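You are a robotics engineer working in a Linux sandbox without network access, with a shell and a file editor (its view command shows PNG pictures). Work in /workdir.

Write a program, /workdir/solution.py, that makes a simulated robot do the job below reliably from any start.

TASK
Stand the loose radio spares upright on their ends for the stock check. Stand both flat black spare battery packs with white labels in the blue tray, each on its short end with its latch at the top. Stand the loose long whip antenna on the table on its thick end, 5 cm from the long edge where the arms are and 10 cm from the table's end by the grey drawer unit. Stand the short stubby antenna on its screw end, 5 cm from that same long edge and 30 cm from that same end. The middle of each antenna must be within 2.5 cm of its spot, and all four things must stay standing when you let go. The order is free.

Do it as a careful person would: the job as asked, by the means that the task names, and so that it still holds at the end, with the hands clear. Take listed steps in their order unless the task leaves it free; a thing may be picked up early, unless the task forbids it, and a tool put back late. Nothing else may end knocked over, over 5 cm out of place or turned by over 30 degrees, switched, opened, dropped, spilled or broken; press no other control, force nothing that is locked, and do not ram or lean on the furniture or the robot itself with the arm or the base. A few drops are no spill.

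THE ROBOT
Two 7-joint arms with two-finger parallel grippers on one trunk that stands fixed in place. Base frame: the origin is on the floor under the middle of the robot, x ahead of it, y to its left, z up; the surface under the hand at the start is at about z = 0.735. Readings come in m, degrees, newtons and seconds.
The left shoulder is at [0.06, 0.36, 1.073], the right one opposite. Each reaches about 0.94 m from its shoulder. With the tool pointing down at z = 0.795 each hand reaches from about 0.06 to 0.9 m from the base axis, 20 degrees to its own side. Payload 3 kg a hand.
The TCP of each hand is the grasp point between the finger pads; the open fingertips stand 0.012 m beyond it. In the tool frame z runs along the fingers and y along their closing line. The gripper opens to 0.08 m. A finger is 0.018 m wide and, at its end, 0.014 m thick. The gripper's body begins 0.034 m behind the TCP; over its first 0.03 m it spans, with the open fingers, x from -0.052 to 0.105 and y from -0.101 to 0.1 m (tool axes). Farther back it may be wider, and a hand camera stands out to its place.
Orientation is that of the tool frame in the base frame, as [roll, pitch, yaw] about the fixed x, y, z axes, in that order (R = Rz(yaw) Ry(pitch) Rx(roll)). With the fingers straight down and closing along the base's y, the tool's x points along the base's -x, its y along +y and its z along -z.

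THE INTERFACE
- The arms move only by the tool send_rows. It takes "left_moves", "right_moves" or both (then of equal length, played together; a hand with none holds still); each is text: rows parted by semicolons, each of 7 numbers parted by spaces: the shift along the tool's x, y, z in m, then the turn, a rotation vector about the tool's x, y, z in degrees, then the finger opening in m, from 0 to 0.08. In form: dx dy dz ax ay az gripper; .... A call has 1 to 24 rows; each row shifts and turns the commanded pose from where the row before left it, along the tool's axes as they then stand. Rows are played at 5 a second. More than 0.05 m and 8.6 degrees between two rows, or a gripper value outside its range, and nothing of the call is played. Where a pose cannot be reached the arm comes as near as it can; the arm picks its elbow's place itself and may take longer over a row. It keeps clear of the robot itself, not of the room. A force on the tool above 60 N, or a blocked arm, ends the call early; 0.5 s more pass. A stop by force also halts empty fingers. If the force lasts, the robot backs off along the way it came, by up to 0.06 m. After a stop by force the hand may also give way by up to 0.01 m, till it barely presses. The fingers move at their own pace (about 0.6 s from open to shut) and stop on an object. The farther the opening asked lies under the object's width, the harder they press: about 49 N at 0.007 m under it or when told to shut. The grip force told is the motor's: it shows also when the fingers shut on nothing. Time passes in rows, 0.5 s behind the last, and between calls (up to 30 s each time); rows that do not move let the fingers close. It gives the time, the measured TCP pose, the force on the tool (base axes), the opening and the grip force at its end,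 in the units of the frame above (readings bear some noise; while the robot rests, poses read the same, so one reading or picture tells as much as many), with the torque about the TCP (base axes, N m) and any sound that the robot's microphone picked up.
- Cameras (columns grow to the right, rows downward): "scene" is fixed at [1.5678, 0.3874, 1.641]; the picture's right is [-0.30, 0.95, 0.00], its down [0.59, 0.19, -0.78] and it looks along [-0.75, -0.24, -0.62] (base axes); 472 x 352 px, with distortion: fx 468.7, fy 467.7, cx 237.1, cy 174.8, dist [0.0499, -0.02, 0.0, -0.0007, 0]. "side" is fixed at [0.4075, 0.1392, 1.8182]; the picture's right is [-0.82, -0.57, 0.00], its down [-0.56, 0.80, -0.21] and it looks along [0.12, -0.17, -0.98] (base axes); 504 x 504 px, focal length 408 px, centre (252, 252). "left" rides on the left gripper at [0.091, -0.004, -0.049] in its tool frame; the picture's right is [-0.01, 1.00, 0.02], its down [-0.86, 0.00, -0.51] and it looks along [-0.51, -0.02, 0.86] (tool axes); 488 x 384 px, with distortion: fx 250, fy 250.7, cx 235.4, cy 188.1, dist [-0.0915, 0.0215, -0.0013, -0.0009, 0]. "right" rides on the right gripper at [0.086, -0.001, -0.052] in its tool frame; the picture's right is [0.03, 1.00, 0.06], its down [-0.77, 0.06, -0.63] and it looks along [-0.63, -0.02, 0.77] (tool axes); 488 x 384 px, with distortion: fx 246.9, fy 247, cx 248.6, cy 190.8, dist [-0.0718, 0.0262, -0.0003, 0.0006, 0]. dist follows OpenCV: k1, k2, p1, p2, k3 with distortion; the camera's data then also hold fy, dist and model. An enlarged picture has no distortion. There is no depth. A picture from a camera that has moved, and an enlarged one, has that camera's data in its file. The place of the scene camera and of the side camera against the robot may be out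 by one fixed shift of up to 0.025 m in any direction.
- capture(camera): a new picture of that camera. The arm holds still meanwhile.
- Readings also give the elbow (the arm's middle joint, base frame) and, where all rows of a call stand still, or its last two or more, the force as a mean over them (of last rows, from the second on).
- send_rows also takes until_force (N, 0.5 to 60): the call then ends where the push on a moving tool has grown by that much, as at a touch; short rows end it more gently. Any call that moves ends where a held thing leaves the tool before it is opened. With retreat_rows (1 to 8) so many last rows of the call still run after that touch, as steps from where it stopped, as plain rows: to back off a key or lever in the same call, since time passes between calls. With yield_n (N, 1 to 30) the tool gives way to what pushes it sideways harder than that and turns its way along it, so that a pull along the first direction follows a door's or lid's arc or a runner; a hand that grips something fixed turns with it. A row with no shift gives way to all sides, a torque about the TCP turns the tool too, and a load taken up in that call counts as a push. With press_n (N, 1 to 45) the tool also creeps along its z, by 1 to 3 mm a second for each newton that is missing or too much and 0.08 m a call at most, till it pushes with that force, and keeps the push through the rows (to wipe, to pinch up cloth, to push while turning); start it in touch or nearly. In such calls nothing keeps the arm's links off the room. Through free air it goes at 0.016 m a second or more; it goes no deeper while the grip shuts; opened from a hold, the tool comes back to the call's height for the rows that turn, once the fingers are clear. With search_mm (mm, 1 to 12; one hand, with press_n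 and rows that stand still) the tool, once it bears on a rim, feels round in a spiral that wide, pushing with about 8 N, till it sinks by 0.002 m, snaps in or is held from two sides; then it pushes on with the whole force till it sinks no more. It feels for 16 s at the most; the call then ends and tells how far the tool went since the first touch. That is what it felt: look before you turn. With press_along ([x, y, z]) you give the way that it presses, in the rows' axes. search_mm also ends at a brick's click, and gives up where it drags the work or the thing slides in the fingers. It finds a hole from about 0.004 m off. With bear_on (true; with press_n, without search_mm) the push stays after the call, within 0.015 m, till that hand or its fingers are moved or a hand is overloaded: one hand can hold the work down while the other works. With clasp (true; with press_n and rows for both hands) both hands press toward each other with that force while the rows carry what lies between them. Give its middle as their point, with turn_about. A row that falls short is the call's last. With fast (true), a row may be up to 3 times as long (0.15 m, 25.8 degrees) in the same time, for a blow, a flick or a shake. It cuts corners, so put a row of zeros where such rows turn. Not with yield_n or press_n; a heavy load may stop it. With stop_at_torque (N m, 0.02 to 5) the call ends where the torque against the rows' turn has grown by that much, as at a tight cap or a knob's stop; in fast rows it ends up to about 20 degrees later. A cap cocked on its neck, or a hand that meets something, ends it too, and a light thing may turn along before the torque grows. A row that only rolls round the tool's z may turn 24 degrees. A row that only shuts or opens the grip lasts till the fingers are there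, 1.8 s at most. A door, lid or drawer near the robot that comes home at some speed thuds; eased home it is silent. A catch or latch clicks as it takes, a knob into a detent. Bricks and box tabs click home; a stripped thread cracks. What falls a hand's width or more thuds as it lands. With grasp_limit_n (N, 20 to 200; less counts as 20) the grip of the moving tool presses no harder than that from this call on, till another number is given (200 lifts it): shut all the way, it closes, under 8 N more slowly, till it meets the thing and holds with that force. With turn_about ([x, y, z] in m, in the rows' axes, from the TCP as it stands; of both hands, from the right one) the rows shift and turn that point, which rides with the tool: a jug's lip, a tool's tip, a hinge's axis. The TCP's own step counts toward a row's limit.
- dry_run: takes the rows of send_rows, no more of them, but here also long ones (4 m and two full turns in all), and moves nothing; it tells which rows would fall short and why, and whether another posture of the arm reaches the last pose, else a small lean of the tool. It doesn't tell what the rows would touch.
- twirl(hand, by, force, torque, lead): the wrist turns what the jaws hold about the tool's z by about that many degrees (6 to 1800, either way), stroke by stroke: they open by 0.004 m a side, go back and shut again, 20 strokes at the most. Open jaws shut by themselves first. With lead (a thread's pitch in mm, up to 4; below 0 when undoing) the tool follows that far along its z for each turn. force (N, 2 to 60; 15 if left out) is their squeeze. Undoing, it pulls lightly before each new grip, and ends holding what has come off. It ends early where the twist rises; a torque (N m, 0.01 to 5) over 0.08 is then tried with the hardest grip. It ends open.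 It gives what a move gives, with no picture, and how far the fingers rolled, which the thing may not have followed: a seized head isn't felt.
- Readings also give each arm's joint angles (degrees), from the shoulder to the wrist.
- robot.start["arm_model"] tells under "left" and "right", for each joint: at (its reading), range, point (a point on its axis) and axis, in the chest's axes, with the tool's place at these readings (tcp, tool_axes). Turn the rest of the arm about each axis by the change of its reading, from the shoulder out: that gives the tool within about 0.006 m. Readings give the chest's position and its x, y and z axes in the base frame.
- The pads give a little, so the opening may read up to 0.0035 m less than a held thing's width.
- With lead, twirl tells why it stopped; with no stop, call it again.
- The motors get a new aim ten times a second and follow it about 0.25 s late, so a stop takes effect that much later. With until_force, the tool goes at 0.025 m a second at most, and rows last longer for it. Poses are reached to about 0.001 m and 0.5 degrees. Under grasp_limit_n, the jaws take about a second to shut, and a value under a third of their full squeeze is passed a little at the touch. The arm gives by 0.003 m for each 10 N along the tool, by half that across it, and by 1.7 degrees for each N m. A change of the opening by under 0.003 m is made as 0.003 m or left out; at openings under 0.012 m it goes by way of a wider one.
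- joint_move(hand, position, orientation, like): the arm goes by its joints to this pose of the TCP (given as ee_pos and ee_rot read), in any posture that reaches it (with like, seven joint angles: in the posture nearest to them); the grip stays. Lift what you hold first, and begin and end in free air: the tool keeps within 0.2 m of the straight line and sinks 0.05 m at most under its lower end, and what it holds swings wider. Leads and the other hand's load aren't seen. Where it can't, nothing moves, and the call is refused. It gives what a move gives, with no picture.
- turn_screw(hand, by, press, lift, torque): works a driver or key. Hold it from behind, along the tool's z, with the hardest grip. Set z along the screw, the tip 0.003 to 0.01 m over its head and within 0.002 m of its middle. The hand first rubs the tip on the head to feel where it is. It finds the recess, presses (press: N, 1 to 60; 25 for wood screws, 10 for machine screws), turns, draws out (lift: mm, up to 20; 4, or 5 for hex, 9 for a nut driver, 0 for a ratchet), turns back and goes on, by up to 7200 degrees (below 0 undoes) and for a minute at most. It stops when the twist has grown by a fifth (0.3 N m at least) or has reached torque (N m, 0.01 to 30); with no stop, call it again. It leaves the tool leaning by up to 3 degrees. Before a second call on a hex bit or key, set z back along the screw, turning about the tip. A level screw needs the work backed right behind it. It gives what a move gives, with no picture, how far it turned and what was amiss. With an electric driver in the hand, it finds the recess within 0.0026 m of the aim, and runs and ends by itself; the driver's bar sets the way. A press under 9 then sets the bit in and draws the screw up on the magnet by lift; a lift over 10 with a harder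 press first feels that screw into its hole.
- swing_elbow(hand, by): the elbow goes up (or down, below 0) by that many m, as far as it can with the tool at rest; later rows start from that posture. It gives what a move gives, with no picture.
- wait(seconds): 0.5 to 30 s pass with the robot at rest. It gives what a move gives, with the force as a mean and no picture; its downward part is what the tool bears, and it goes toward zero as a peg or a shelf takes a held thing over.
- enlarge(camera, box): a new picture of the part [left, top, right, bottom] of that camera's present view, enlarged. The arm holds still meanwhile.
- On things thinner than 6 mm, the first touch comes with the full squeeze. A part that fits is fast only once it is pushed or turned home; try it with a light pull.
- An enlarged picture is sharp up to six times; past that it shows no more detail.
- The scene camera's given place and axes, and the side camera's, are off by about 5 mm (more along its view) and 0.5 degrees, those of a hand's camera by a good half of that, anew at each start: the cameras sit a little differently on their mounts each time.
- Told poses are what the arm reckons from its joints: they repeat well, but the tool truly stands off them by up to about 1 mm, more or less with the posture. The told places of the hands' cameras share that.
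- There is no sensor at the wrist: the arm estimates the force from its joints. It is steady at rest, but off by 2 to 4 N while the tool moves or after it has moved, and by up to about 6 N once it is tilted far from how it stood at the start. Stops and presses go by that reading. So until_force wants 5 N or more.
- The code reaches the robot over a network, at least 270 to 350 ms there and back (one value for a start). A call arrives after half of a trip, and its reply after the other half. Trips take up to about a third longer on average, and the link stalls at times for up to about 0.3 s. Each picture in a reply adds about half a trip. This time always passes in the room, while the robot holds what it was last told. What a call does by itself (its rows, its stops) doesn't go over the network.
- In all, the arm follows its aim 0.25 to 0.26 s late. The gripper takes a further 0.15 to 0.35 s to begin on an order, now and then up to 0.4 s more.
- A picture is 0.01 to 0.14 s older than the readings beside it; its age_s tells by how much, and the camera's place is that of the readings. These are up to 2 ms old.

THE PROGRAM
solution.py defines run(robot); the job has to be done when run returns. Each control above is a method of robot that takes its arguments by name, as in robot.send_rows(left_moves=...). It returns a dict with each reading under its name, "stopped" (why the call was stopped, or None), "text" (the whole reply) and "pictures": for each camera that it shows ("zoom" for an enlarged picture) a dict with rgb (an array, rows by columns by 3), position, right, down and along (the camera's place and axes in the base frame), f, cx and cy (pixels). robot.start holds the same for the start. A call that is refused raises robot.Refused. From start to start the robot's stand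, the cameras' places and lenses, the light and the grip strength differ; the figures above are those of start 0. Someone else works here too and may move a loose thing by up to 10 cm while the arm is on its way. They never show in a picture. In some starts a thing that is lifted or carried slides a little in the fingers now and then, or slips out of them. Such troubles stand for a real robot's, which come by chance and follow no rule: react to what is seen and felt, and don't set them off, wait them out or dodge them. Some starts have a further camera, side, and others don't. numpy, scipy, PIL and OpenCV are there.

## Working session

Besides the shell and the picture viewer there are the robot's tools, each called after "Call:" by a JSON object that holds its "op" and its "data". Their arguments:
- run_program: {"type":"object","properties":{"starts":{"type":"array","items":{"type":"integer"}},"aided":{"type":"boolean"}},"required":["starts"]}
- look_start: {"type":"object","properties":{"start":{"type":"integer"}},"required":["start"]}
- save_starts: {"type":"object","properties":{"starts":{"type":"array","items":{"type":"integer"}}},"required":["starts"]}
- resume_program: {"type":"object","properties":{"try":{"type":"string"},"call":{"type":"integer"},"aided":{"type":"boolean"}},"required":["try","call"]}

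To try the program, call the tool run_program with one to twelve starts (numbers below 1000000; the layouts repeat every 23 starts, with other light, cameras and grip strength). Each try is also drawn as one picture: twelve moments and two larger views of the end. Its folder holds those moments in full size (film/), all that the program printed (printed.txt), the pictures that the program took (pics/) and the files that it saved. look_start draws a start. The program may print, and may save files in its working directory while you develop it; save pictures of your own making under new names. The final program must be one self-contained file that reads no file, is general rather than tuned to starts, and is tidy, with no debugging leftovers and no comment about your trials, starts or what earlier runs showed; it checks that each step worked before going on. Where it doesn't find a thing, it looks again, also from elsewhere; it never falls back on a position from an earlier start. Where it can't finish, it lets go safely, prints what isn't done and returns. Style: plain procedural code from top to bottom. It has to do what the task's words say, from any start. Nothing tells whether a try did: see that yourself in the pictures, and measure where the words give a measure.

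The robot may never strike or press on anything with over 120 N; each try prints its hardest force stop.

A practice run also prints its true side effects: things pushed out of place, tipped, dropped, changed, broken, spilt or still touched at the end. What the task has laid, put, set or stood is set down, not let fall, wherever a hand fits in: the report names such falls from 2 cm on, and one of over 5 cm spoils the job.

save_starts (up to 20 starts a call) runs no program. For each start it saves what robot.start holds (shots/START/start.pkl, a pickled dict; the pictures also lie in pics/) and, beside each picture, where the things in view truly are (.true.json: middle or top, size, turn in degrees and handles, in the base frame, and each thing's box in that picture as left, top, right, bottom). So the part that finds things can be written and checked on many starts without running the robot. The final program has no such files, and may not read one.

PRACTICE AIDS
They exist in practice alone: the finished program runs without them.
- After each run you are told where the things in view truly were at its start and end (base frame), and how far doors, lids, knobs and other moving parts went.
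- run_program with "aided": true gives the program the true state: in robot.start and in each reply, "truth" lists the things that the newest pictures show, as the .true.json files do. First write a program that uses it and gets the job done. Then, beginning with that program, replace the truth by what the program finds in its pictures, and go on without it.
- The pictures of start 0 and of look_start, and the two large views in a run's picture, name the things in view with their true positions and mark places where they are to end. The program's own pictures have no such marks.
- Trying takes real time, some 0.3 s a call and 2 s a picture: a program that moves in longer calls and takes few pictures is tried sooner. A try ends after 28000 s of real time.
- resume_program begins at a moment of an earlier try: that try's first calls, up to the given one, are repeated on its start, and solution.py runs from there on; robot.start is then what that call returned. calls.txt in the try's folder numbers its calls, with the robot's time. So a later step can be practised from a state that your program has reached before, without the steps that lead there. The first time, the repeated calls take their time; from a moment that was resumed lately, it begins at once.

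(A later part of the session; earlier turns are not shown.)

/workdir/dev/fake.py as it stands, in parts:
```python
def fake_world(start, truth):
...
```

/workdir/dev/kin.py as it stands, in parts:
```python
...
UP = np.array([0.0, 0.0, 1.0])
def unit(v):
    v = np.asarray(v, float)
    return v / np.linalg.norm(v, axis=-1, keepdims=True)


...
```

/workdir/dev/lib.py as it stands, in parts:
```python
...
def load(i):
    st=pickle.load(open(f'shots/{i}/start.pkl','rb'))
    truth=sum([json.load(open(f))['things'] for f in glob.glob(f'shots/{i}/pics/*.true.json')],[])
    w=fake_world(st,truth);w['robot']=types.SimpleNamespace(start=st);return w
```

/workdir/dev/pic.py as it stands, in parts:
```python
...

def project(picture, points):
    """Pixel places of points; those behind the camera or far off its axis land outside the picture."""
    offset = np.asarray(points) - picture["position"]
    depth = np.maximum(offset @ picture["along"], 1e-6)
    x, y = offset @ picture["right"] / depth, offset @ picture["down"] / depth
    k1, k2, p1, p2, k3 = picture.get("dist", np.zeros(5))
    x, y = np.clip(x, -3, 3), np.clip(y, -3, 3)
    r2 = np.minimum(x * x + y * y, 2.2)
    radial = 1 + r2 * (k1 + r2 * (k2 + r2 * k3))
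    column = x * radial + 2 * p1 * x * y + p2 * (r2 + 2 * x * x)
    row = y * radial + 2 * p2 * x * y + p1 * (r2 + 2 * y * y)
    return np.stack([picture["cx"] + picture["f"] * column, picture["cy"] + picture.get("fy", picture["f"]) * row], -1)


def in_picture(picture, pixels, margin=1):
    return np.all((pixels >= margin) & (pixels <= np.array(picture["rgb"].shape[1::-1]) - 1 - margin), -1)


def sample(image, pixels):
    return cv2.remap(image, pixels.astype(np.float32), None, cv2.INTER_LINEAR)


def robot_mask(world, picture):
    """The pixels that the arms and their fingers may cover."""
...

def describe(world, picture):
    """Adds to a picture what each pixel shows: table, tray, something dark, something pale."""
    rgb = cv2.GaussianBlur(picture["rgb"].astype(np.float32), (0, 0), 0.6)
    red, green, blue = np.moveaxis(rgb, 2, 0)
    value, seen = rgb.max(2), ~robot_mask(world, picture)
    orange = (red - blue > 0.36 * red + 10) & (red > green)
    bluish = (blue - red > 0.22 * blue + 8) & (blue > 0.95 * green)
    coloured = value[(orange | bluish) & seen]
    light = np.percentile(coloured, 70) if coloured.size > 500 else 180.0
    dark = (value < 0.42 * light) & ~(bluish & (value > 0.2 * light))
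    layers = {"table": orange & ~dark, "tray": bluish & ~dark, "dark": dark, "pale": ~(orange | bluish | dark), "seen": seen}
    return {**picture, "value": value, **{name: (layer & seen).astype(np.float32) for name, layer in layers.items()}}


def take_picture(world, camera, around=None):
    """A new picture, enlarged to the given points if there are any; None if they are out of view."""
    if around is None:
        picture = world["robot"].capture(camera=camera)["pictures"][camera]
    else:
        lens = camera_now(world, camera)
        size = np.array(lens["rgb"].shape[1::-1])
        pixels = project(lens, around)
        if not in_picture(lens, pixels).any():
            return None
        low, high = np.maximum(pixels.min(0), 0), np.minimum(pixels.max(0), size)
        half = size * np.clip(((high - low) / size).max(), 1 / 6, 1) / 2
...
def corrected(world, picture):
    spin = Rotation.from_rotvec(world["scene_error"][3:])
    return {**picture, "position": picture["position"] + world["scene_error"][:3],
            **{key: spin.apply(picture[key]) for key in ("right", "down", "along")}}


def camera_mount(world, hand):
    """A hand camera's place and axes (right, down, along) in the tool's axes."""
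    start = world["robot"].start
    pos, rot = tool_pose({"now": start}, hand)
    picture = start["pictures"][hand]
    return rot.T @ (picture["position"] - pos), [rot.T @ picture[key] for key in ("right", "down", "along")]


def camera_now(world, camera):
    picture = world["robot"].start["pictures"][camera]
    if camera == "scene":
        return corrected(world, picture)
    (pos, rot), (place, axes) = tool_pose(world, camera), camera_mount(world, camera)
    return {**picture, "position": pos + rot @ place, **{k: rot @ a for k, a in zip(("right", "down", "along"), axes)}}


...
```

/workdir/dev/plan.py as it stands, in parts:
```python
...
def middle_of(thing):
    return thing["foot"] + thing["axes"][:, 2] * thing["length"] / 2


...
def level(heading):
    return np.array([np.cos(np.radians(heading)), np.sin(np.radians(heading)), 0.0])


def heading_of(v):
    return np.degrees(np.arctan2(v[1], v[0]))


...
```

```bash
cd /workdir && cat dev/phys.py dev/collect.py dev/tile.py
```

```text
import pickle,time
np.set_printoptions(suppress=True,precision=4,linewidth=200)
LOG=[]
_command=command
def command(world,control,**a):
    r=_command(world,control,**a)
    h=a.get('hand') or ('left' if 'left_moves' in a else 'right')
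    extra={k:str(v)[:60] for k,v in r.items() if not k.startswith(('left','right','chest','stopped in')) and k not in('t','text','truth','pictures') and v}
    open('log.txt','a').write(f"{r['t']} {control} {h} {r[h+'_ee_pos']} F{r[h+'_force']} w{r[h+'_width']} g{r[h+'_grasp_force']} {extra} "+(str(np.round(np.array(a['like'])-r[h+'_joint angles'])) if 'like' in a else '')+"\n")
    return r
def note(*a): open('log.txt','a').write(' '.join(map(str,a))+'\n')
def snap(world,tag,hand,thing,mid):
    rb=world['robot'];c=rb.start['pictures']['scene'];d=mid-c['position'];z=d@c['along']
    x,y=c['cx']+c['f']*(d@c['right'])/z,c['cy']+c['f']*(d@c['down'])/z
    x=int(np.clip(x,56,415));y=int(np.clip(y,42,309))
    a=rb.capture(camera=hand);b=rb.enlarge(camera='scene',box=[x-56,y-42,x+56,y+42])
    pos,rot=tool_pose(world,hand)
    tr=[t for t in a.get('truth',[])+b.get('truth',[]) if t['name'] in('spare battery','whip antenna','stubby antenna') and thing['kind'] in t['name']]
    if tr:
        oth=[o['foot']+o['axes'][:,2]*o['length']/2 for o in world['things'] if o is not thing]
        t=min(tr,key=lambda t:np.linalg.norm(t['centre']-mid)+(min(np.linalg.norm(t['centre']-o) for o in oth)<0.015))
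        world['last']=t
        note('   ##',tag,t['name'],'off',(np.array(t['centre'])-mid).round(3),'tilt',t['tilt'],'yaw',t['yaw'],'inhand',(rot.T@(t['centre']-pos)).round(3))
    LOG.append((tag,hand,dict(thing),pos,rot,a['pictures'][hand],b['pictures']['zoom'],tr))
    pickle.dump(LOG,open('snaps.pkl','wb'))
def do(world,thing,m):
    hand=m['hand'];o=other_hand(hand)
    note('MOVE',thing['kind'],hand,m['style'],m['swing'],m['upright'],'cost %.2f'%m['cost'],np.degrees(m['posture']).round())
    note('park',go_to_posture(world,o,world['rest'][o][0]))
    ok=go_to_posture(world,hand,m['posture']);note('go',ok)
    if not ok: return False
    pos,rot=tool_path(m);op=opening_for(thing);foot,axes=m['path']
    mid=lambda k:foot[k]+axes[k][:,2]*thing['length']/2
    glide(world,hand,[(pos[0],rot[0])],op);snap(world,'hover',hand,thing,mid(0))
    if np.linalg.norm(world['last']['centre']-mid(0))>0.005: return False
    glide(world,hand,[(pos[1]+0.004*UP,rot[1])],op,0.015)
    shift_tool(world,hand,-0.01*UP,op,0.0007,until_force=6)
    shift_tool(world,hand,0.001*UP,op)
    w=set_fingers(world,hand,0,3);snap(world,'grasp',hand,thing,mid(0))
    if w<0.003: return False
    ok=glide(world,hand,list(zip(pos[2:-3],rot[2:-3])),0)
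    if ok: glide(world,hand,[(pos[-3]+0.008*UP,rot[-3])],0,0.01)
    snap(world,'above',hand,thing,mid(-1)+0.008*UP)
    if not ok: return False
    shift_tool(world,hand,-0.016*UP,0,0.0007,until_force=6)
    command(world,'wait',seconds=0.5) if 0 else set_fingers(world,hand,0,3)
    snap(world,'down',hand,thing,mid(-1))
    set_fingers(world,hand,w+0.008,3);set_fingers(world,hand,op,1)
    glide(world,hand,list(zip(pos[-2:],rot[-2:])),op,0.015);snap(world,'left',hand,thing,mid(-1))
    thing['foot'],thing['axes']=foot[-1],axes[-1]
    return True
def staged(world,field,thing,targets):
    moves=[]
    for u in (0.22,0.36,0.5):
        for hd in range(0,360,30):
            ax=lying_axes(hd);mid=table_point(world,u,0.09,thing['thickness']/2)
            t2=dict(thing,axes=ax,foot=mid-ax[:,2]*thing['length']/2)
            moves+=[dict(m,stage=t2) for m in standing_moves(world,t2,targets,(0,))]
    tried=[]
    for m in rank_moves(world,field,thing,moves):
        t2=m['stage']
        if any(t2 is t for t in tried): continue
        tried.append(t2)
        sw=wrap(heading_of(t2['axes'][:,2])-heading_of(thing['axes'][:,2]))
        rk=rank_moves(world,field,thing,[make_move(world,thing,(0.45,a,s),t2['foot'],sw,False,0.03,abs(a)/30) for a in(0,-15) for s in(-1,1)])
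        if rk and rk[0]['cost']<4: return rk[0]
def run(robot):
    world=fake_world(robot.start,robot.start['truth']);world['robot']=robot
    for k,th in enumerate(world['things']):
        tg={'whip':[(table_point(world,0.1,0.05),0)],'stubby':[(table_point(world,0.3,0.05),0)],'battery':[(world['tray']['middle']+world['tray']['axes']@[(0.06,-0.06)[k%2],0,0.003],0)]}[th['kind']]
        for _ in range(6):
            field=obstacles(world,th)
            rk=rank_moves(world,field,th,standing_moves(world,th,tg,range(-180,180,30)))
            m=rk[0] if rk else staged(world,field,th,tg)
            if m is None: note('NO PLAN',th['kind']);break
            if not do(world,th,m): 
                note('FAILED');h=m['hand'];set_fingers(world,h,0.08);shift_tool(world,h,0.04*UP,0.08);snap(world,'lost',h,th,tool_pose(world,h)[0]-0.07*UP);t=world['last']
                d=level(t['yaw']+90) if th['kind']=='battery' else th['axes'][:,2]
                th['axes']=lying_axes(heading_of(d));th['foot']=np.array(t['centre'])-d*th['length']/2;th['foot'][2]=world['corner'][2]+th['thickness']/2
                continue
            if m['upright']:break
import pickle
def run(robot):
    world=fake_world(robot.start,robot.start['truth']);world['robot']=robot
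    out=[]
    def keep(tag,cam,around=None):
        p=take_picture(world,cam,around)
        out.append((tag,cam,{k:v for k,v in p.items() if k not in('value','table','tray','dark','pale','seen')},{k:v for k,v in world['now'].items() if k!='pictures'}))
    for u,v,d in ((0.14,0.15,0.36),(0.42,0.2,0.36),(0.72,0.14,0.36)):
        h=look_at(world,table_point(world,u,v),d);print(h,world['now']['t'],h and world['now'][h+'_joint angles'])
        if h: keep('survey',h)
    for k,th in enumerate(world['things']):
        if k==0: continue
        h=look_at(world,middle_of(th),0.22);print(h,world['now']['t'],h and world['now'][h+'_joint angles'])
        if h:
            keep(k,h,np.concatenate([th['foot']+thing_balls(th)@th['axes'].T+0.018*level(a) for a in range(0,360,90)]))
    print([park(world,h) for h in HANDS]);keep('scene','scene')
    pickle.dump(out,open('col.pkl','wb'))
import sys,cv2,numpy as np,os
out=sys.argv[1];n=int(sys.argv[2]);fs=sys.argv[3:]
sc=float(os.environ.get('SC',1))
ims=[cv2.imread(f) for f in fs]
if sc!=1: ims=[cv2.resize(i,None,fx=sc,fy=sc,interpolation=cv2.INTER_AREA if sc<1 else cv2.INTER_CUBIC) for i in ims]
H=max(i.shape[0] for i in ims);W=max(i.shape[1] for i in ims)
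o=np.zeros((H*((len(ims)+n-1)//n),W*min(n,len(ims)),3),np.uint8)
for k,im in enumerate(ims):
    cv2.putText(im,os.path.basename(fs[k])[:-4],(3,12),0,0.45,(0,255,0),1)
    o[k//n*H:k//n*H+im.shape[0],k%n*W:k%n*W+im.shape[1]]=im
cv2.imwrite(out,o)
```

View /workdir/start0/pics/000_scene.png

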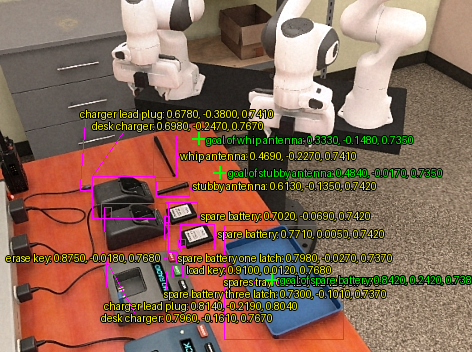

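```bash
cd /workdir && ls runs/009_start0 runs/009_start0/pics runs/008_start0 && cat dev/snaps.py dev/t_corner.py && SC=0.8 python3 dev/tile.py dev/t.png 4 runs/009_start0/pics/*.png runs/009_start1/pics/00[1-4]*.png; cat shots/0/pics/*scene.true.json | python3 -c "
import json,sys
d=json.load(sys.stdin)
for k,v in d.items():
    if k!='things': print(k,str(v)[:600])
for t in d['things']:
    if any(s in t['name'] for s in ('battery','antenna','tray','strip')): print(t)
"
```

```text
runs/008_start0:
calls.txt
film
film.png
log.txt
pics
printed.txt
snaps.pkl
solution.py

runs/009_start0:
calls.txt
col.pkl
film
film.png
pics
printed.txt
solution.py

runs/009_start0/pics:
000_left.json
000_left.png
000_right.json
000_right.png
000_scene.json
000_scene.png
000_side.json
000_side.png
005_right.json
005_right.png
010_right.json
010_right.png
019_left.json
019_left.png
023_zoom.json
023_zoom.png
027_zoom.json
027_zoom.png
035_zoom.json
035_zoom.png
038_scene.json
038_scene.png
import pickle,cv2,numpy as np
ims=[]
for s in (0,1,2,12):
    L=pickle.load(open(f'runs/008_start{s}/snaps.pkl','rb'))
    for tag,hand,th,pos,rot,a,b,tr in L:
        if tag=='down' and pos[2]>th['foot'][2]+0.025 and (th['kind']!='battery' or s==0):
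            z=np.zeros((384,472,3),np.uint8);z[:b['rgb'].shape[0]]=b['rgb']
            ims.append(np.hstack([a['rgb'],z])[:,:,::-1])
o=np.vstack([np.hstack(ims[i:i+2]) for i in range(0,8,2)])
cv2.imwrite('dev/t.png',cv2.resize(o,None,fx=0.8,fy=0.8,interpolation=cv2.INTER_AREA))
import sys,pickle,json,glob,time,types
for f in ('kin','plan','pic','fake'): exec(open(f'dev/{f}.py').read())
np.set_printoptions(suppress=True,precision=3,linewidth=200)
for i in range(40):
    st=pickle.load(open(f'shots/{i}/start.pkl','rb'))
    truth=sum([json.load(open(f))['things'] for f in glob.glob(f'shots/{i}/pics/*.true.json')],[])
    w=fake_world(st,truth);t0=time.time()
    p=describe(w,st['pictures']['scene']);z=w['corner'][2]
    tr=find_tray([p],z);c=tr and find_corner(p,z,tr)
    if not c: print(i,'FAIL',tr);continue
    print(i,(1000*(tr['middle']-w['tray']['middle'])[:2]).round(),(1000*(tr['half']-w['tray']['half'])).round(),(1000*(c[0]-w['corner'])[:2]).round(),'%.1f'%wrap(heading_of(c[1][:,0])-heading_of(w['table_axes'][:,0])),end=' | ' if i%3<2 else '\n')
print(time.time()-t0)
time_s 0.0
{'name': 'whip antenna', 'centre': [0.469, -0.227, 0.741], 'size': [0.016, 0.016, 0.221], 'yaw': -49.0, 'tilt': 91, 'foot_top_z': [0.728, 0.754], 'box': [153, 135, 176, 177]}
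{'name': 'long table front strip', 'top': [0.819, 0.162, 0.735], 'size': [1.28, 0.24], 'yaw': -139.0}
{'name': 'stubby antenna', 'centre': [0.613, -0.135, 0.742], 'size': [0.016, 0.016, 0.097], 'yaw': -139.0, 'tilt': 91, 'foot_top_z': [0.733, 0.752], 'box': [156, 181, 189, 196]}
{'name': 'spare battery', 'centre': [0.771, 0.005, 0.742], 'size': [0.059, 0.015, 0.074], 'yaw': -139.0, 'tilt': 90, 'foot_top_z': [0.735, 0.75], 'box': [180, 224, 214, 249]}
{'name': 'spares tray floor', 'top': [0.842, 0.242, 0.738], 'size': [0.154, 0.264], 'yaw': -49.0}
{'name': 'spare battery', 'centre': [0.702, -0.069, 0.742], 'size': [0.059, 0.015, 0.074], 'yaw': -139.0, 'tilt': 90, 'foot_top_z': [0.735, 0.75], 'box': [165, 202, 197, 225]}
{'name': 'spares tray', 'centre': [0.842, 0.242, 0.747], 'size': [0.17, 0.28, 0.025], 'yaw': -49.0, 'tilt': 0, 'foot_top_z': [0.735, 0.76], 'box': [224, 225, 343, 339]}
{'name': 'spare battery three latch', 'centre': [0.73, -0.101, 0.737], 'moves': 'turns', 'axis': [-0.75, -0.66, 0.0], 'pivot': [0.725, -0.095, 0.737], 'now': -0.0, 'shut_open': [0.0, 25.0], 'box': [164, 216, 169, 222]}
{'name': 'spare battery one latch', 'centre': [0.798, -0.027, 0.737], 'moves': 'turns', 'axis': [-0.75, -0.66, 0.0], 'pivot': [0.794, -0.022, 0.737], 'now': -0.0, 'shut_open': [0.0, 25.0], 'box': [178, 239, 185, 246]}[ WARN:0@0.051] global loadsave.cpp:275 findDecoder imread_('runs/009_start1/pics/00[1-4]*.png'): can't open/read file: check file path/integrity
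Traceback (most recent call last):
  File "/workdir/dev/tile.py", line 5, in <module>
    if sc!=1: ims=[cv2.resize(i,None,fx=sc,fy=sc,interpolation=cv2.INTER_AREA if sc<1 else cv2.INTER_CUBIC) for i in ims]
                   ~~~~~~~~~~^^^^^^^^^^^^^^^^^^^^^^^^^^^^^^^^^^^^^^^^^^^^^^^^^^^^^^^^^^^^^^^^^^^^^^^^^^^^^^
cv2.error: OpenCV(4.12.0) /io/opencv/modules/imgproc/src/resize.cpp:4208: error: (-215:Assertion failed) !ssize.empty() in function 'resize'
```

```bash
cd /workdir && SC=0.8 python3 dev/tile.py dev/t.png 4 $(ls runs/009_start0/pics/*.png | grep -v 000_) runs/009_start0/pics/000_side.png  $(ls runs/009_start1/pics/*.png | grep -v 000_)
```

```text
(no output)
```

View /workdir/dev/t.png

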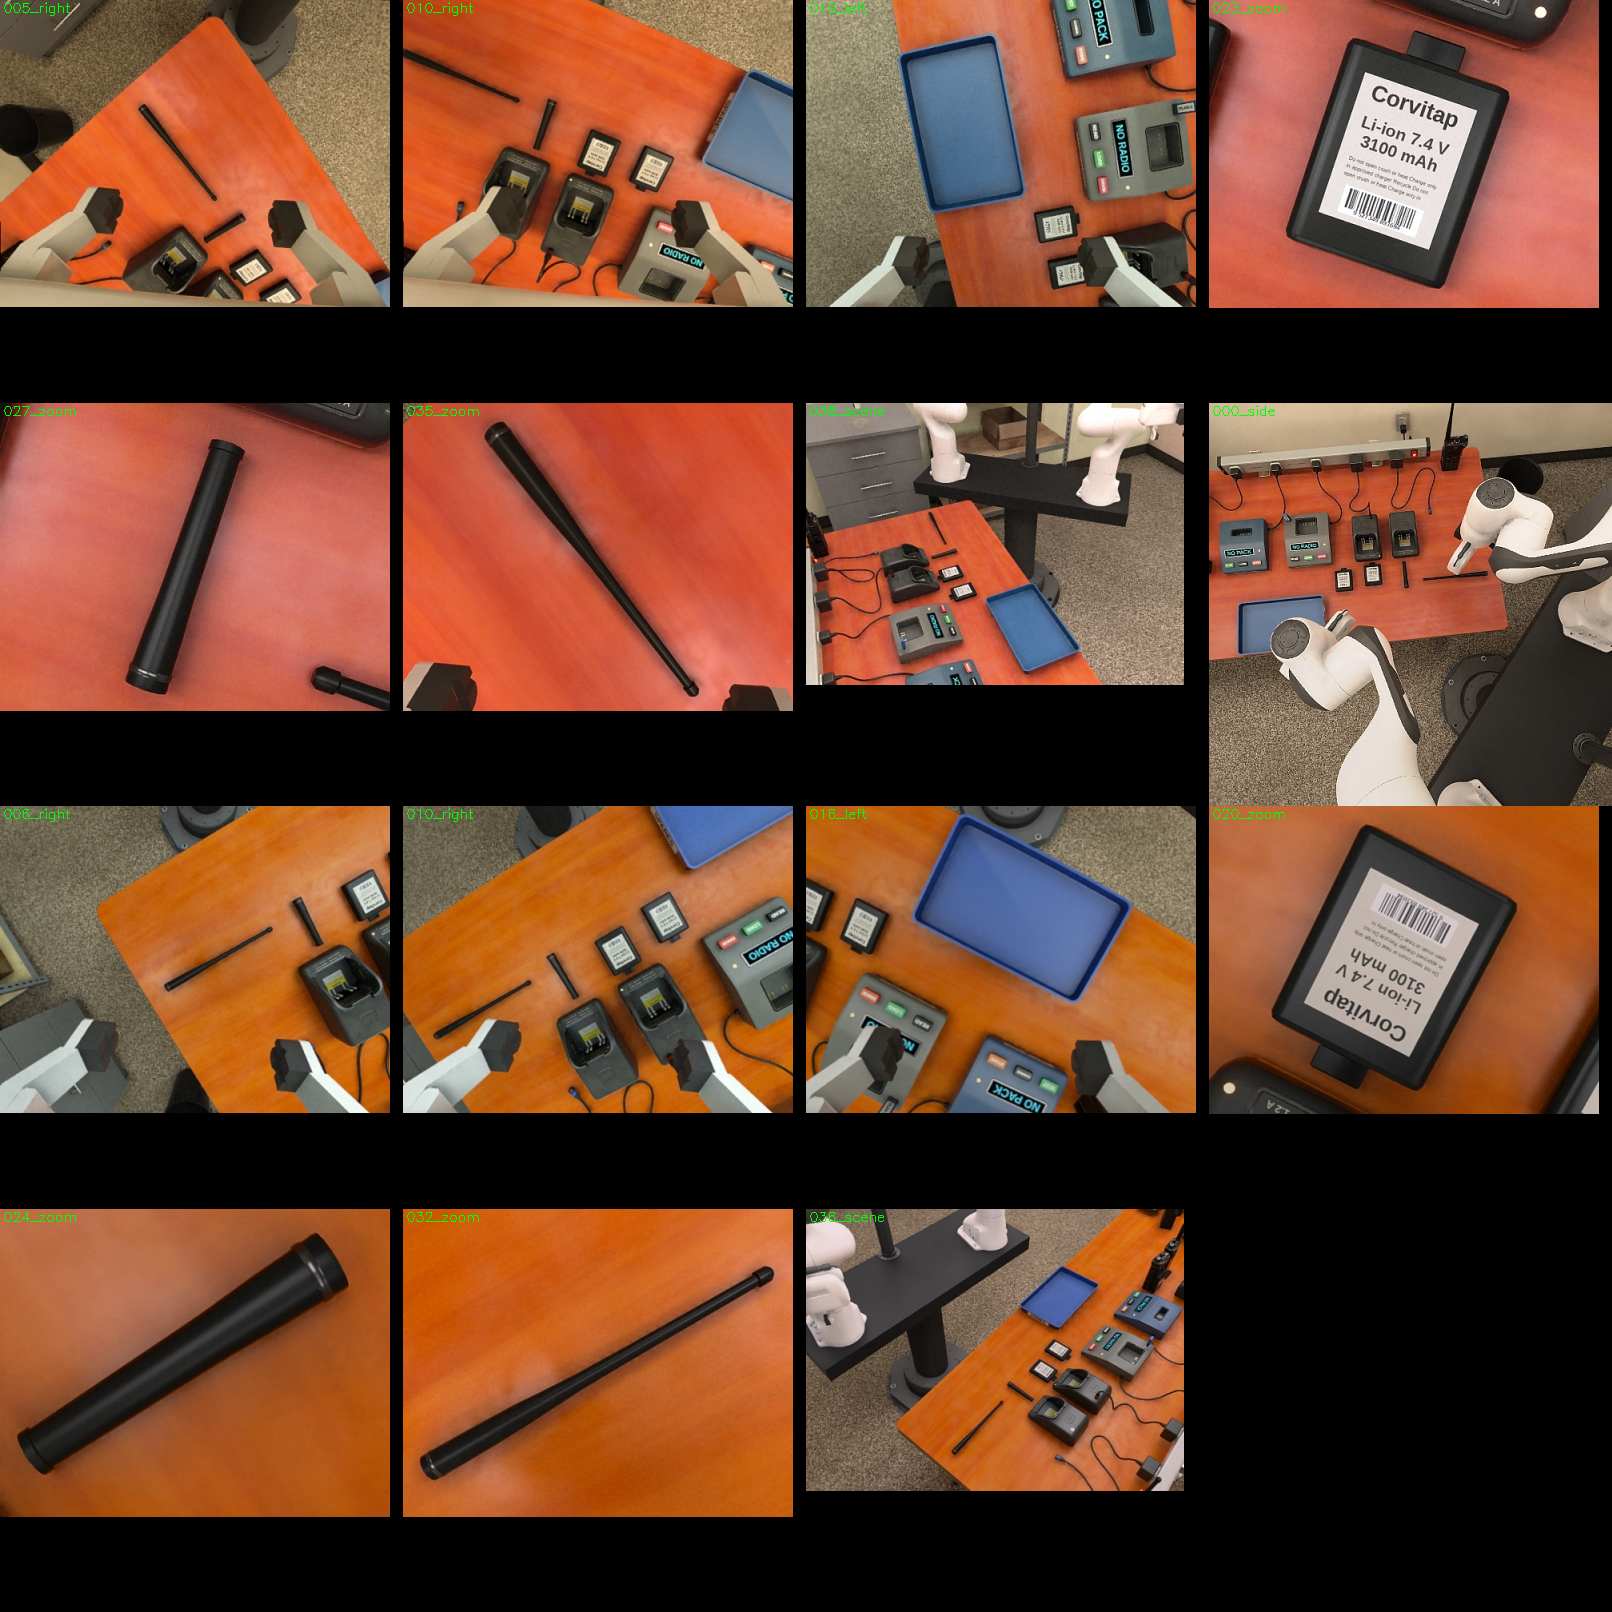

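```bash
cd /workdir && cat > dev/snaps2.py <<'E'
import pickle,cv2,numpy as np
ims=[]
for s in (0,1):
    L=pickle.load(open(f'runs/008_start{s}/snaps.pkl','rb'))
    print(s,[(k,l[0],l[2]['kind'][0]) for k,l in enumerate(L)])
    for k,(tag,hand,th,pos,rot,a,b,tr) in enumerate(L):
        if tag=='down' and pos[2]>th['foot'][2]+0.025 and len(ims)<20 and (s==0 or th['kind']=='whip'):
            for j in (k-3,k-2,k,k+1):
                im=a['rgb'] if j==k else L[j][5]['rgb']
                im=im[:,:,::-1].copy();cv2.putText(im,f'{s} {j} {L[j][0]}',(3,15),0,0.6,(0,255,0),2);ims.append(im)
o=np.vstack([np.hstack(ims[i:i+4]) for i in range(0,len(ims),4)])
cv2.imwrite('dev/t.png',cv2.resize(o,None,fx=0.75,fy=0.75,interpolation=cv2.INTER_AREA))
E
python3 dev/snaps2.py
```

```text
0 [(0, 'hover', 'b'), (1, 'grasp', 'b'), (2, 'above', 'b'), (3, 'lost', 'b'), (4, 'hover', 'b'), (5, 'grasp', 'b'), (6, 'above', 'b'), (7, 'down', 'b'), (8, 'left', 'b'), (9, 'hover', 'b'), (10, 'grasp', 'b'), (11, 'above', 'b'), (12, 'down', 'b'), (13, 'left', 'b'), (14, 'hover', 's'), (15, 'grasp', 's'), (16, 'above', 's'), (17, 'down', 's'), (18, 'left', 's'), (19, 'hover', 's'), (20, 'grasp', 's'), (21, 'lost', 's'), (22, 'hover', 's'), (23, 'grasp', 's'), (24, 'above', 's'), (25, 'down', 's'), (26, 'left', 's'), (27, 'hover', 'w'), (28, 'grasp', 'w'), (29, 'above', 'w'), (30, 'down', 'w'), (31, 'left', 'w')]
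1 [(0, 'hover', 'b'), (1, 'grasp', 'b'), (2, 'above', 'b'), (3, 'down', 'b'), (4, 'left', 'b'), (5, 'hover', 'b'), (6, 'grasp', 'b'), (7, 'above', 'b'), (8, 'down', 'b'), (9, 'left', 'b'), (10, 'hover', 'b'), (11, 'grasp', 'b'), (12, 'lost', 'b'), (13, 'hover', 'b'), (14, 'grasp', 'b'), (15, 'above', 'b'), (16, 'down', 'b'), (17, 'left', 'b'), (18, 'hover', 'b'), (19, 'grasp', 'b'), (20, 'above', 'b'), (21, 'down', 'b'), (22, 'left', 'b'), (23, 'lost', 's'), (24, 'hover', 's'), (25, 'grasp', 's'), (26, 'above', 's'), (27, 'down', 's'), (28, 'left', 's'), (29, 'hover', 's'), (30, 'grasp', 's'), (31, 'above', 's'), (32, 'down', 's'), (33, 'left', 's'), (34, 'hover', 'w'), (35, 'grasp', 'w'), (36, 'above', 'w'), (37, 'down', 'w'), (38, 'left', 'w')]
```

View /workdir/dev/t.png

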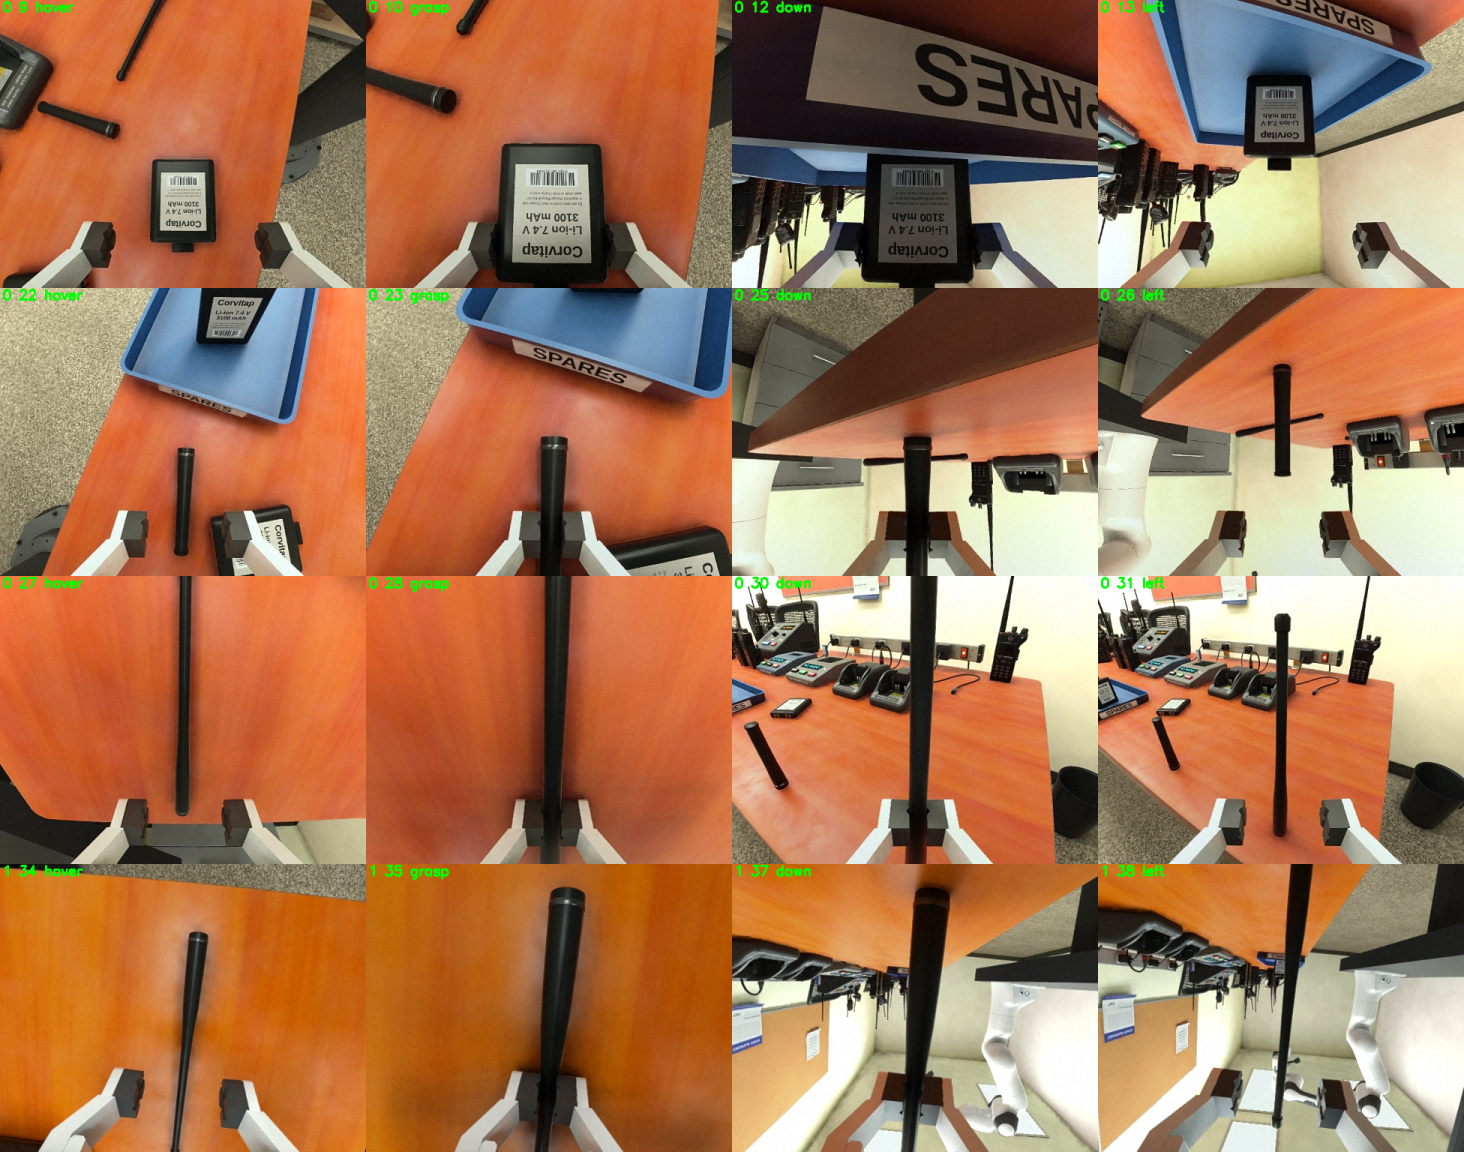

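```bash
cd /workdir && cp dev/pic.py dev/pic_old.py && python3 - <<'E'
s=open('dev/pic.py').read()
a=s.index('def project');b=s.index('def in_picture')
s=s[:a]+'''def lens_matrix(picture):
    return np.array([picture["f"] * np.array(picture["right"]) + picture["cx"] * np.array(picture["along"]),
                     picture.get("fy", picture["f"]) * np.array(picture["down"]) + picture["cy"] * np.array(picture["along"]),
                     picture["along"]]).T


def project(picture, points):
    rays = (points - np.array(picture["position"])) @ lens_matrix(picture)
    return np.clip(rays[..., :2] / np.maximum(rays[..., 2:], 1e-6), -5000, 5000)


'''+s[b:]
a=s.index('def describe');b=s.index('def camera_mount')
s=s[:a]+'''def describe(world, picture):
    """Adds to a picture its brightness and what each pixel shows: the orange table, the blue tray, not the robot."""
    rgb = cv2.GaussianBlur(picture["rgb"].astype(np.float32), (0, 0), 0.6)
    red, green, blue = np.moveaxis(rgb, 2, 0)
    seen = ~robot_mask(world, picture)
    layers = {"table": (red - green > 0.2 * red + 10) & (red - blue > 0.25 * red + 15),
              "tray": (blue - red > 0.22 * blue + 8) & (blue > 0.95 * green) & (blue > 35), "seen": seen}
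    return {**picture, "value": rgb.max(2), **{name: (layer & seen).astype(np.float32) for name, layer in layers.items()}}


def take_picture(world, camera, around=None):
    """A new picture without distortion, enlarged to those of the given points that are in view."""
    lens = camera_now(world, camera)
    size = np.array(lens["rgb"].shape[1::-1])
    low, high = 0 * size, size
    if around is not None and in_picture(lens, project(lens, around)).any():
        pixels = np.clip(project(lens, around), 0, size)
        low, high = pixels.min(0), pixels.max(0)
    half = size * np.clip(((high - low) / size).max(), 1 / 6, 1) / 2
    middle = np.clip((low + high) / 2, half, size - half)
    box = np.round([*(middle - half), *(middle + half)]).astype(int).tolist()
    return describe(world, world["robot"].enlarge(camera=camera, box=box)["pictures"]["zoom"])


'''+s[b:]
s=s.replace("        return corrected(world, picture)\n","        return picture\n")
open('dev/pic.py','w').write(s)
E
cat > dev/things.py <<'E'


# ---------------------------------------------------------------- the loose things

SIZES = {"battery": (0.074, 0.059, 0.015), "stubby": (0.097, 0.016, 0.016), "whip": (0.221, 0.016, 0.016)}
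TAPERS = {"stubby": ([0, 0.07, 0.09, 0.2, 0.35, 0.5, 0.8, 0.95, 0.96, 1], [0.97, 1, 0.94, 0.92, 0.83, 0.79, 0.75, 0.73, 0.79, 0.77]),
          "whip": ([0, 0.03, 0.04, 0.2, 0.3, 0.45, 0.6, 0.95, 0.96, 0.985, 1], [0.97, 1, 0.96, 0.91, 0.82, 0.57, 0.48, 0.4, 0.52, 0.5, 0.3])}


def antenna_edges(thing, eye):
    """Rows of point, tangent, outward direction, rounding and the least facing at which the edge shows."""
    length, side, edges = thing["length"], unit(np.cross(UP, eye)), []
    for part in np.linspace(0.02, 0.98, 40):
        radius = np.interp(part, *TAPERS[thing["kind"]]) * thing["width"] / 2
        edges += [(0, 0, part * length, *UP, *(sign * side), radius, 0) for sign in (-1, 1)]
    for part, sign in ((0, -1), (1, 1)):
        radius = np.interp(part, *TAPERS[thing["kind"]]) * thing["width"] / 2 - 0.001
        for heading in heading_of(eye) + np.array([-45, -30, -15, 0, 15, 30, 45, 135, 150, 165, 180, 195, 210, 225]):
            point = radius * level(heading) + (part * length - 0.001 * sign) * UP
            edges.append((*point, *level(heading + 90), *unit(level(heading) + sign * UP), 0.001, 0.7))
    return np.array(edges)


def battery_edges(thing, eye):
    half = np.array([thing["width"], thing["thickness"], thing["length"]]) / 2
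    axes, face, edges = np.eye(3), thing["face"], []
    for k, parts in enumerate((np.linspace(-0.85, 0.85, 12), [0], np.linspace(-0.85, 0.85, 10))):
        for outward in (a * axes[k - 1] + b * axes[k - 2] for a in (-1, 1) for b in (-1, 1)):
            edges += [(*((outward + part * axes[k]) * (half - ROUNDING) + half[2] * UP), *axes[k], *unit(outward), ROUNDING, 0.707)
                      for part in parts if not (k == 0 and outward[2] > 0 and abs(part) < 0.45)]
    panels = [(LATCH, -0.8 * face, 1, [axes[0], -axes[0], UP], 4)]
    if face * eye[1] > 0.2 * np.linalg.norm(eye):
        panels.append((LABEL, face, -1, [axes[0], -axes[0], UP, -UP], 10))
    for (wide, low, high), depth, light, sides, count in panels:
        for outward in sides:
            tangent = np.cross(outward, axes[1])
            points = (outward + np.outer(np.linspace(-0.8, 0.8, count), tangent)) * [wide, 0, high - low] + [0, depth, high + low]
            edges += [(*point, *tangent, *(light * outward), 0, 0) for point in points * half]
    return np.array(edges)


ROUNDING, LABEL, LATCH = 0.003, (0.68, 0.16, 0.86), (0.33, 1.01, 1.12)


def outline(thing, eye):
    """Points on the edges of a thing that show from the eye, and the way from dark to light at each."""
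    eye = (eye - thing["foot"]) @ thing["axes"]
    edges = (battery_edges if thing["kind"] == "battery" else antenna_edges)(thing, eye)
    normals = unit(np.cross(edges[:, 3:6], edges[:, :3] - eye))
    facing = np.sum(normals * edges[:, 6:9], 1)
    normals *= np.sign(facing)[:, None]
    shows = np.abs(facing) > edges[:, 10]
    return (edges[:, :3] + edges[:, 9:10] * normals)[shows] @ thing["axes"].T + thing["foot"], normals[shows] @ thing["axes"].T


def edge_offsets(picture, points, normals, reach):
    """How far along its normal each point is from an edge, whether that edge is a clear one, and whether it is in view."""
    steps = np.linspace(-reach, reach, 25)
    pixels = project(picture, points[:, None] + steps[:, None] * normals[:, None])
    value, rows = ndimage.gaussian_filter1d(sample(picture["value"], pixels), 0.7, axis=1), np.arange(len(points))
    slope = np.gradient(value, axis=1)
    darkest = ndimage.minimum_filter1d(value, 9, axis=1)
    best = 1 + np.argmax((slope / (darkest + 40) * np.exp(-(steps / reach) ** 2))[:, 1:-1], 1)
    before, peak, after = (slope[rows, best + k] for k in (-1, 0, 1))
    offset = steps[best] + np.clip((after - before) / np.maximum(2 * (2 * peak - before - after), 1e-6), -1, 1) * reach / 12
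    dark, light = value[rows, np.maximum(best - 4, 0)], value[rows, np.minimum(best + 4, 24)]
    in_view = sample(picture["seen"], pixels)[:, 8:17].min(1) > 0.99
    return offset, in_view & (light > 1.35 * dark + 8), in_view


def fit(picture, thing, freedom, reach=0.006):
    """Moves and scales a thing's model onto the edges in a picture; its "match" tells how well they agree.

    freedom: how far it may shift (m) and turn (degrees) in its own axes, and grow in length and width."""
    thing, eye = dict(thing), np.array(picture["position"])
    stiffness, moved = 1 / (np.array(freedom) * [1, 1, 1, 0.0175, 0.0175, 0.0175, 1, 1] + 1e-6), np.zeros(8)
    pixel = np.linalg.norm(middle_of(thing) - eye) / picture["f"]
    for span in np.maximum(reach * 0.75 ** np.arange(11), max(0.0015, 3 * pixel)):
        points, normals = outline(thing, eye)
        offset, clear, in_view = edge_offsets(picture, points, normals, span)
        middle, axes = middle_of(thing), thing["axes"]
        arm, way = (points - middle) @ axes, normals @ axes
        effect = np.column_stack([way, np.cross(arm, way), arm[:, 2] * way[:, 2], np.sum(arm[:, :2] * way[:, :2], 1)])
        change = np.zeros(8)
        for scale in (1, 0.5, 0.25, 0.15):
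            weight = clear / np.hypot(1, (offset - effect @ change) / (scale * span)) / (0.25 * span)
            change = np.linalg.lstsq(np.vstack([effect * weight[:, None], np.diag(stiffness)]),
                                     np.concatenate([offset * weight, -moved * stiffness]), rcond=None)[0]
        moved += change
        thing.update(axes=axes @ Rotation.from_rotvec(change[3:6]).as_matrix(), length=thing["length"] * (1 + change[6]),
                     width=thing["width"] * (1 + change[7]), thickness=thing["thickness"] * (1 + change[7]))
        thing["foot"] = middle + axes @ change[:3] - thing["axes"][:, 2] * thing["length"] / 2
    agreement = clear * np.exp(-(offset / (0.0007 + 0.5 * pixel)) ** 2)
    return {**thing, "match": agreement.sum() / max(in_view.sum(), 0.45 * len(points))}


LYING = (0.02, 0, 0.02, 0, 15, 0, 0.02, 0.02)
E
cat > dev/lib.py <<'E'
import sys,pickle,json,glob,time,types,os
for f in ('kin','plan','motion','pic','things','survey','job','fake'):
    if os.path.exists(f'dev/{f}.py'): exec(compile(open(f'dev/{f}.py').read(),f'dev/{f}.py','exec'))
np.set_printoptions(suppress=True,precision=3,linewidth=220)
def load(i):
    st=pickle.load(open(f'shots/{i}/start.pkl','rb'))
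    truth=sum([json.load(open(f))['things'] for f in glob.glob(f'shots/{i}/pics/*.true.json')],[])
    w=fake_world(st,truth);w['robot']=types.SimpleNamespace(start=st)
    for t in w['things']: t['face']=1
    return w
def undist(p):
    if 'dist' not in p or not np.any(p['dist']): return p
    K=np.array([[p['f'],0,p['cx']],[0,p.get('fy',p['f']),p['cy']],[0,0,1]])
    return {**p,'rgb':cv2.undistort(p['rgb'],K,np.array(p['dist'])),'dist':np.zeros(5)}
def draw(p,things,sc=1,text=''):
    im=cv2.resize(np.ascontiguousarray(p['rgb'][:,:,::-1]),None,fx=sc,fy=sc,interpolation=cv2.INTER_CUBIC)
    for t in things:
        pts,n=outline(t,np.array(p['position']));px=np.linalg.norm(middle_of(t)-p['position'])/p['f']
        o,c,v=edge_offsets(p,pts,n,max(0.0015,3*px))
        for q,cc,vv in zip(project(p,pts),c,v):
            cv2.circle(im,tuple(((q+0.5)*sc*16-8).astype(int).tolist()),20,(0,255,0) if cc else (255,0,255) if vv else (255,255,0),-1,cv2.LINE_AA,4)
    cv2.putText(im,text,(3,16),0,0.55,(255,255,255),2);return im
def sheet(ims,n,out='dev/t.png',sc=1):
    H=max(i.shape[0] for i in ims);W=max(i.shape[1] for i in ims)
    o=np.zeros((H*((len(ims)+n-1)//n),W*min(n,len(ims)),3),np.uint8)
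    for k,im in enumerate(ims): o[k//n*H:k//n*H+im.shape[0],k%n*W:k%n*W+im.shape[1]]=im
    cv2.imwrite(out,cv2.resize(o,None,fx=sc,fy=sc,interpolation=cv2.INTER_AREA))
E
cat > dev/t_fit.py <<'E'
exec(open('dev/lib.py').read())
ims=[];res={}
for s in (0,1,22):
    w=load(s)
    for tag,cam,p,now in pickle.load(open(f'runs/009_start{s}/col.pkl','rb')):
        if isinstance(tag,int):
            w['now']=now;p=describe(w,undist(p));t0=w['things'][tag];tt=time.time()
            t=fit(p,t0,LYING,0.01);t=fit(p,t,LYING)
            print(s,t['kind'],'%.2f'%t['match'],(middle_of(t)-middle_of(t0))*1000,'%.3f %.3f'%(t['length']/t0['length'],t['width']/t0['width']),'%.2fs'%(time.time()-tt),list(p.keys())[:12] if s==0 and tag==1 else '')
            ims.append(draw(p,[t]))
sheet(ims,3)
E
python3 dev/t_fit.py
```

```text
0 battery 0.85 [ 0.1   2.05 -0.  ] 0.970 0.981 0.05s ['position', 'right', 'down', 'along', 'f', 'cx', 'cy', 'age_s', 'rgb', 'value', 'table', 'tray']
0 stubby 0.99 [-0.464  3.557 -0.   ] 0.954 1.004 0.04s 
0 whip 0.98 [ 1.163 -2.87  -0.   ] 0.995 1.012 0.03s 
1 battery 0.85 [ 0.974 -3.695 -0.   ] 0.979 0.990 0.05s 
1 stubby 0.99 [ 1.701 -3.244 -0.   ] 0.962 1.013 0.04s 
1 whip 0.98 [ 2.869  0.347 -0.   ] 0.972 0.999 0.04s 
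22 battery 0.85 [-0.488  2.675 -0.   ] 0.973 0.982 0.06s 
22 stubby 0.99 [-0.932  3.634 -0.   ] 0.957 1.002 0.04s 
22 whip 0.98 [-0.321  2.088 -0.   ] 0.980 0.989 0.04s 
```

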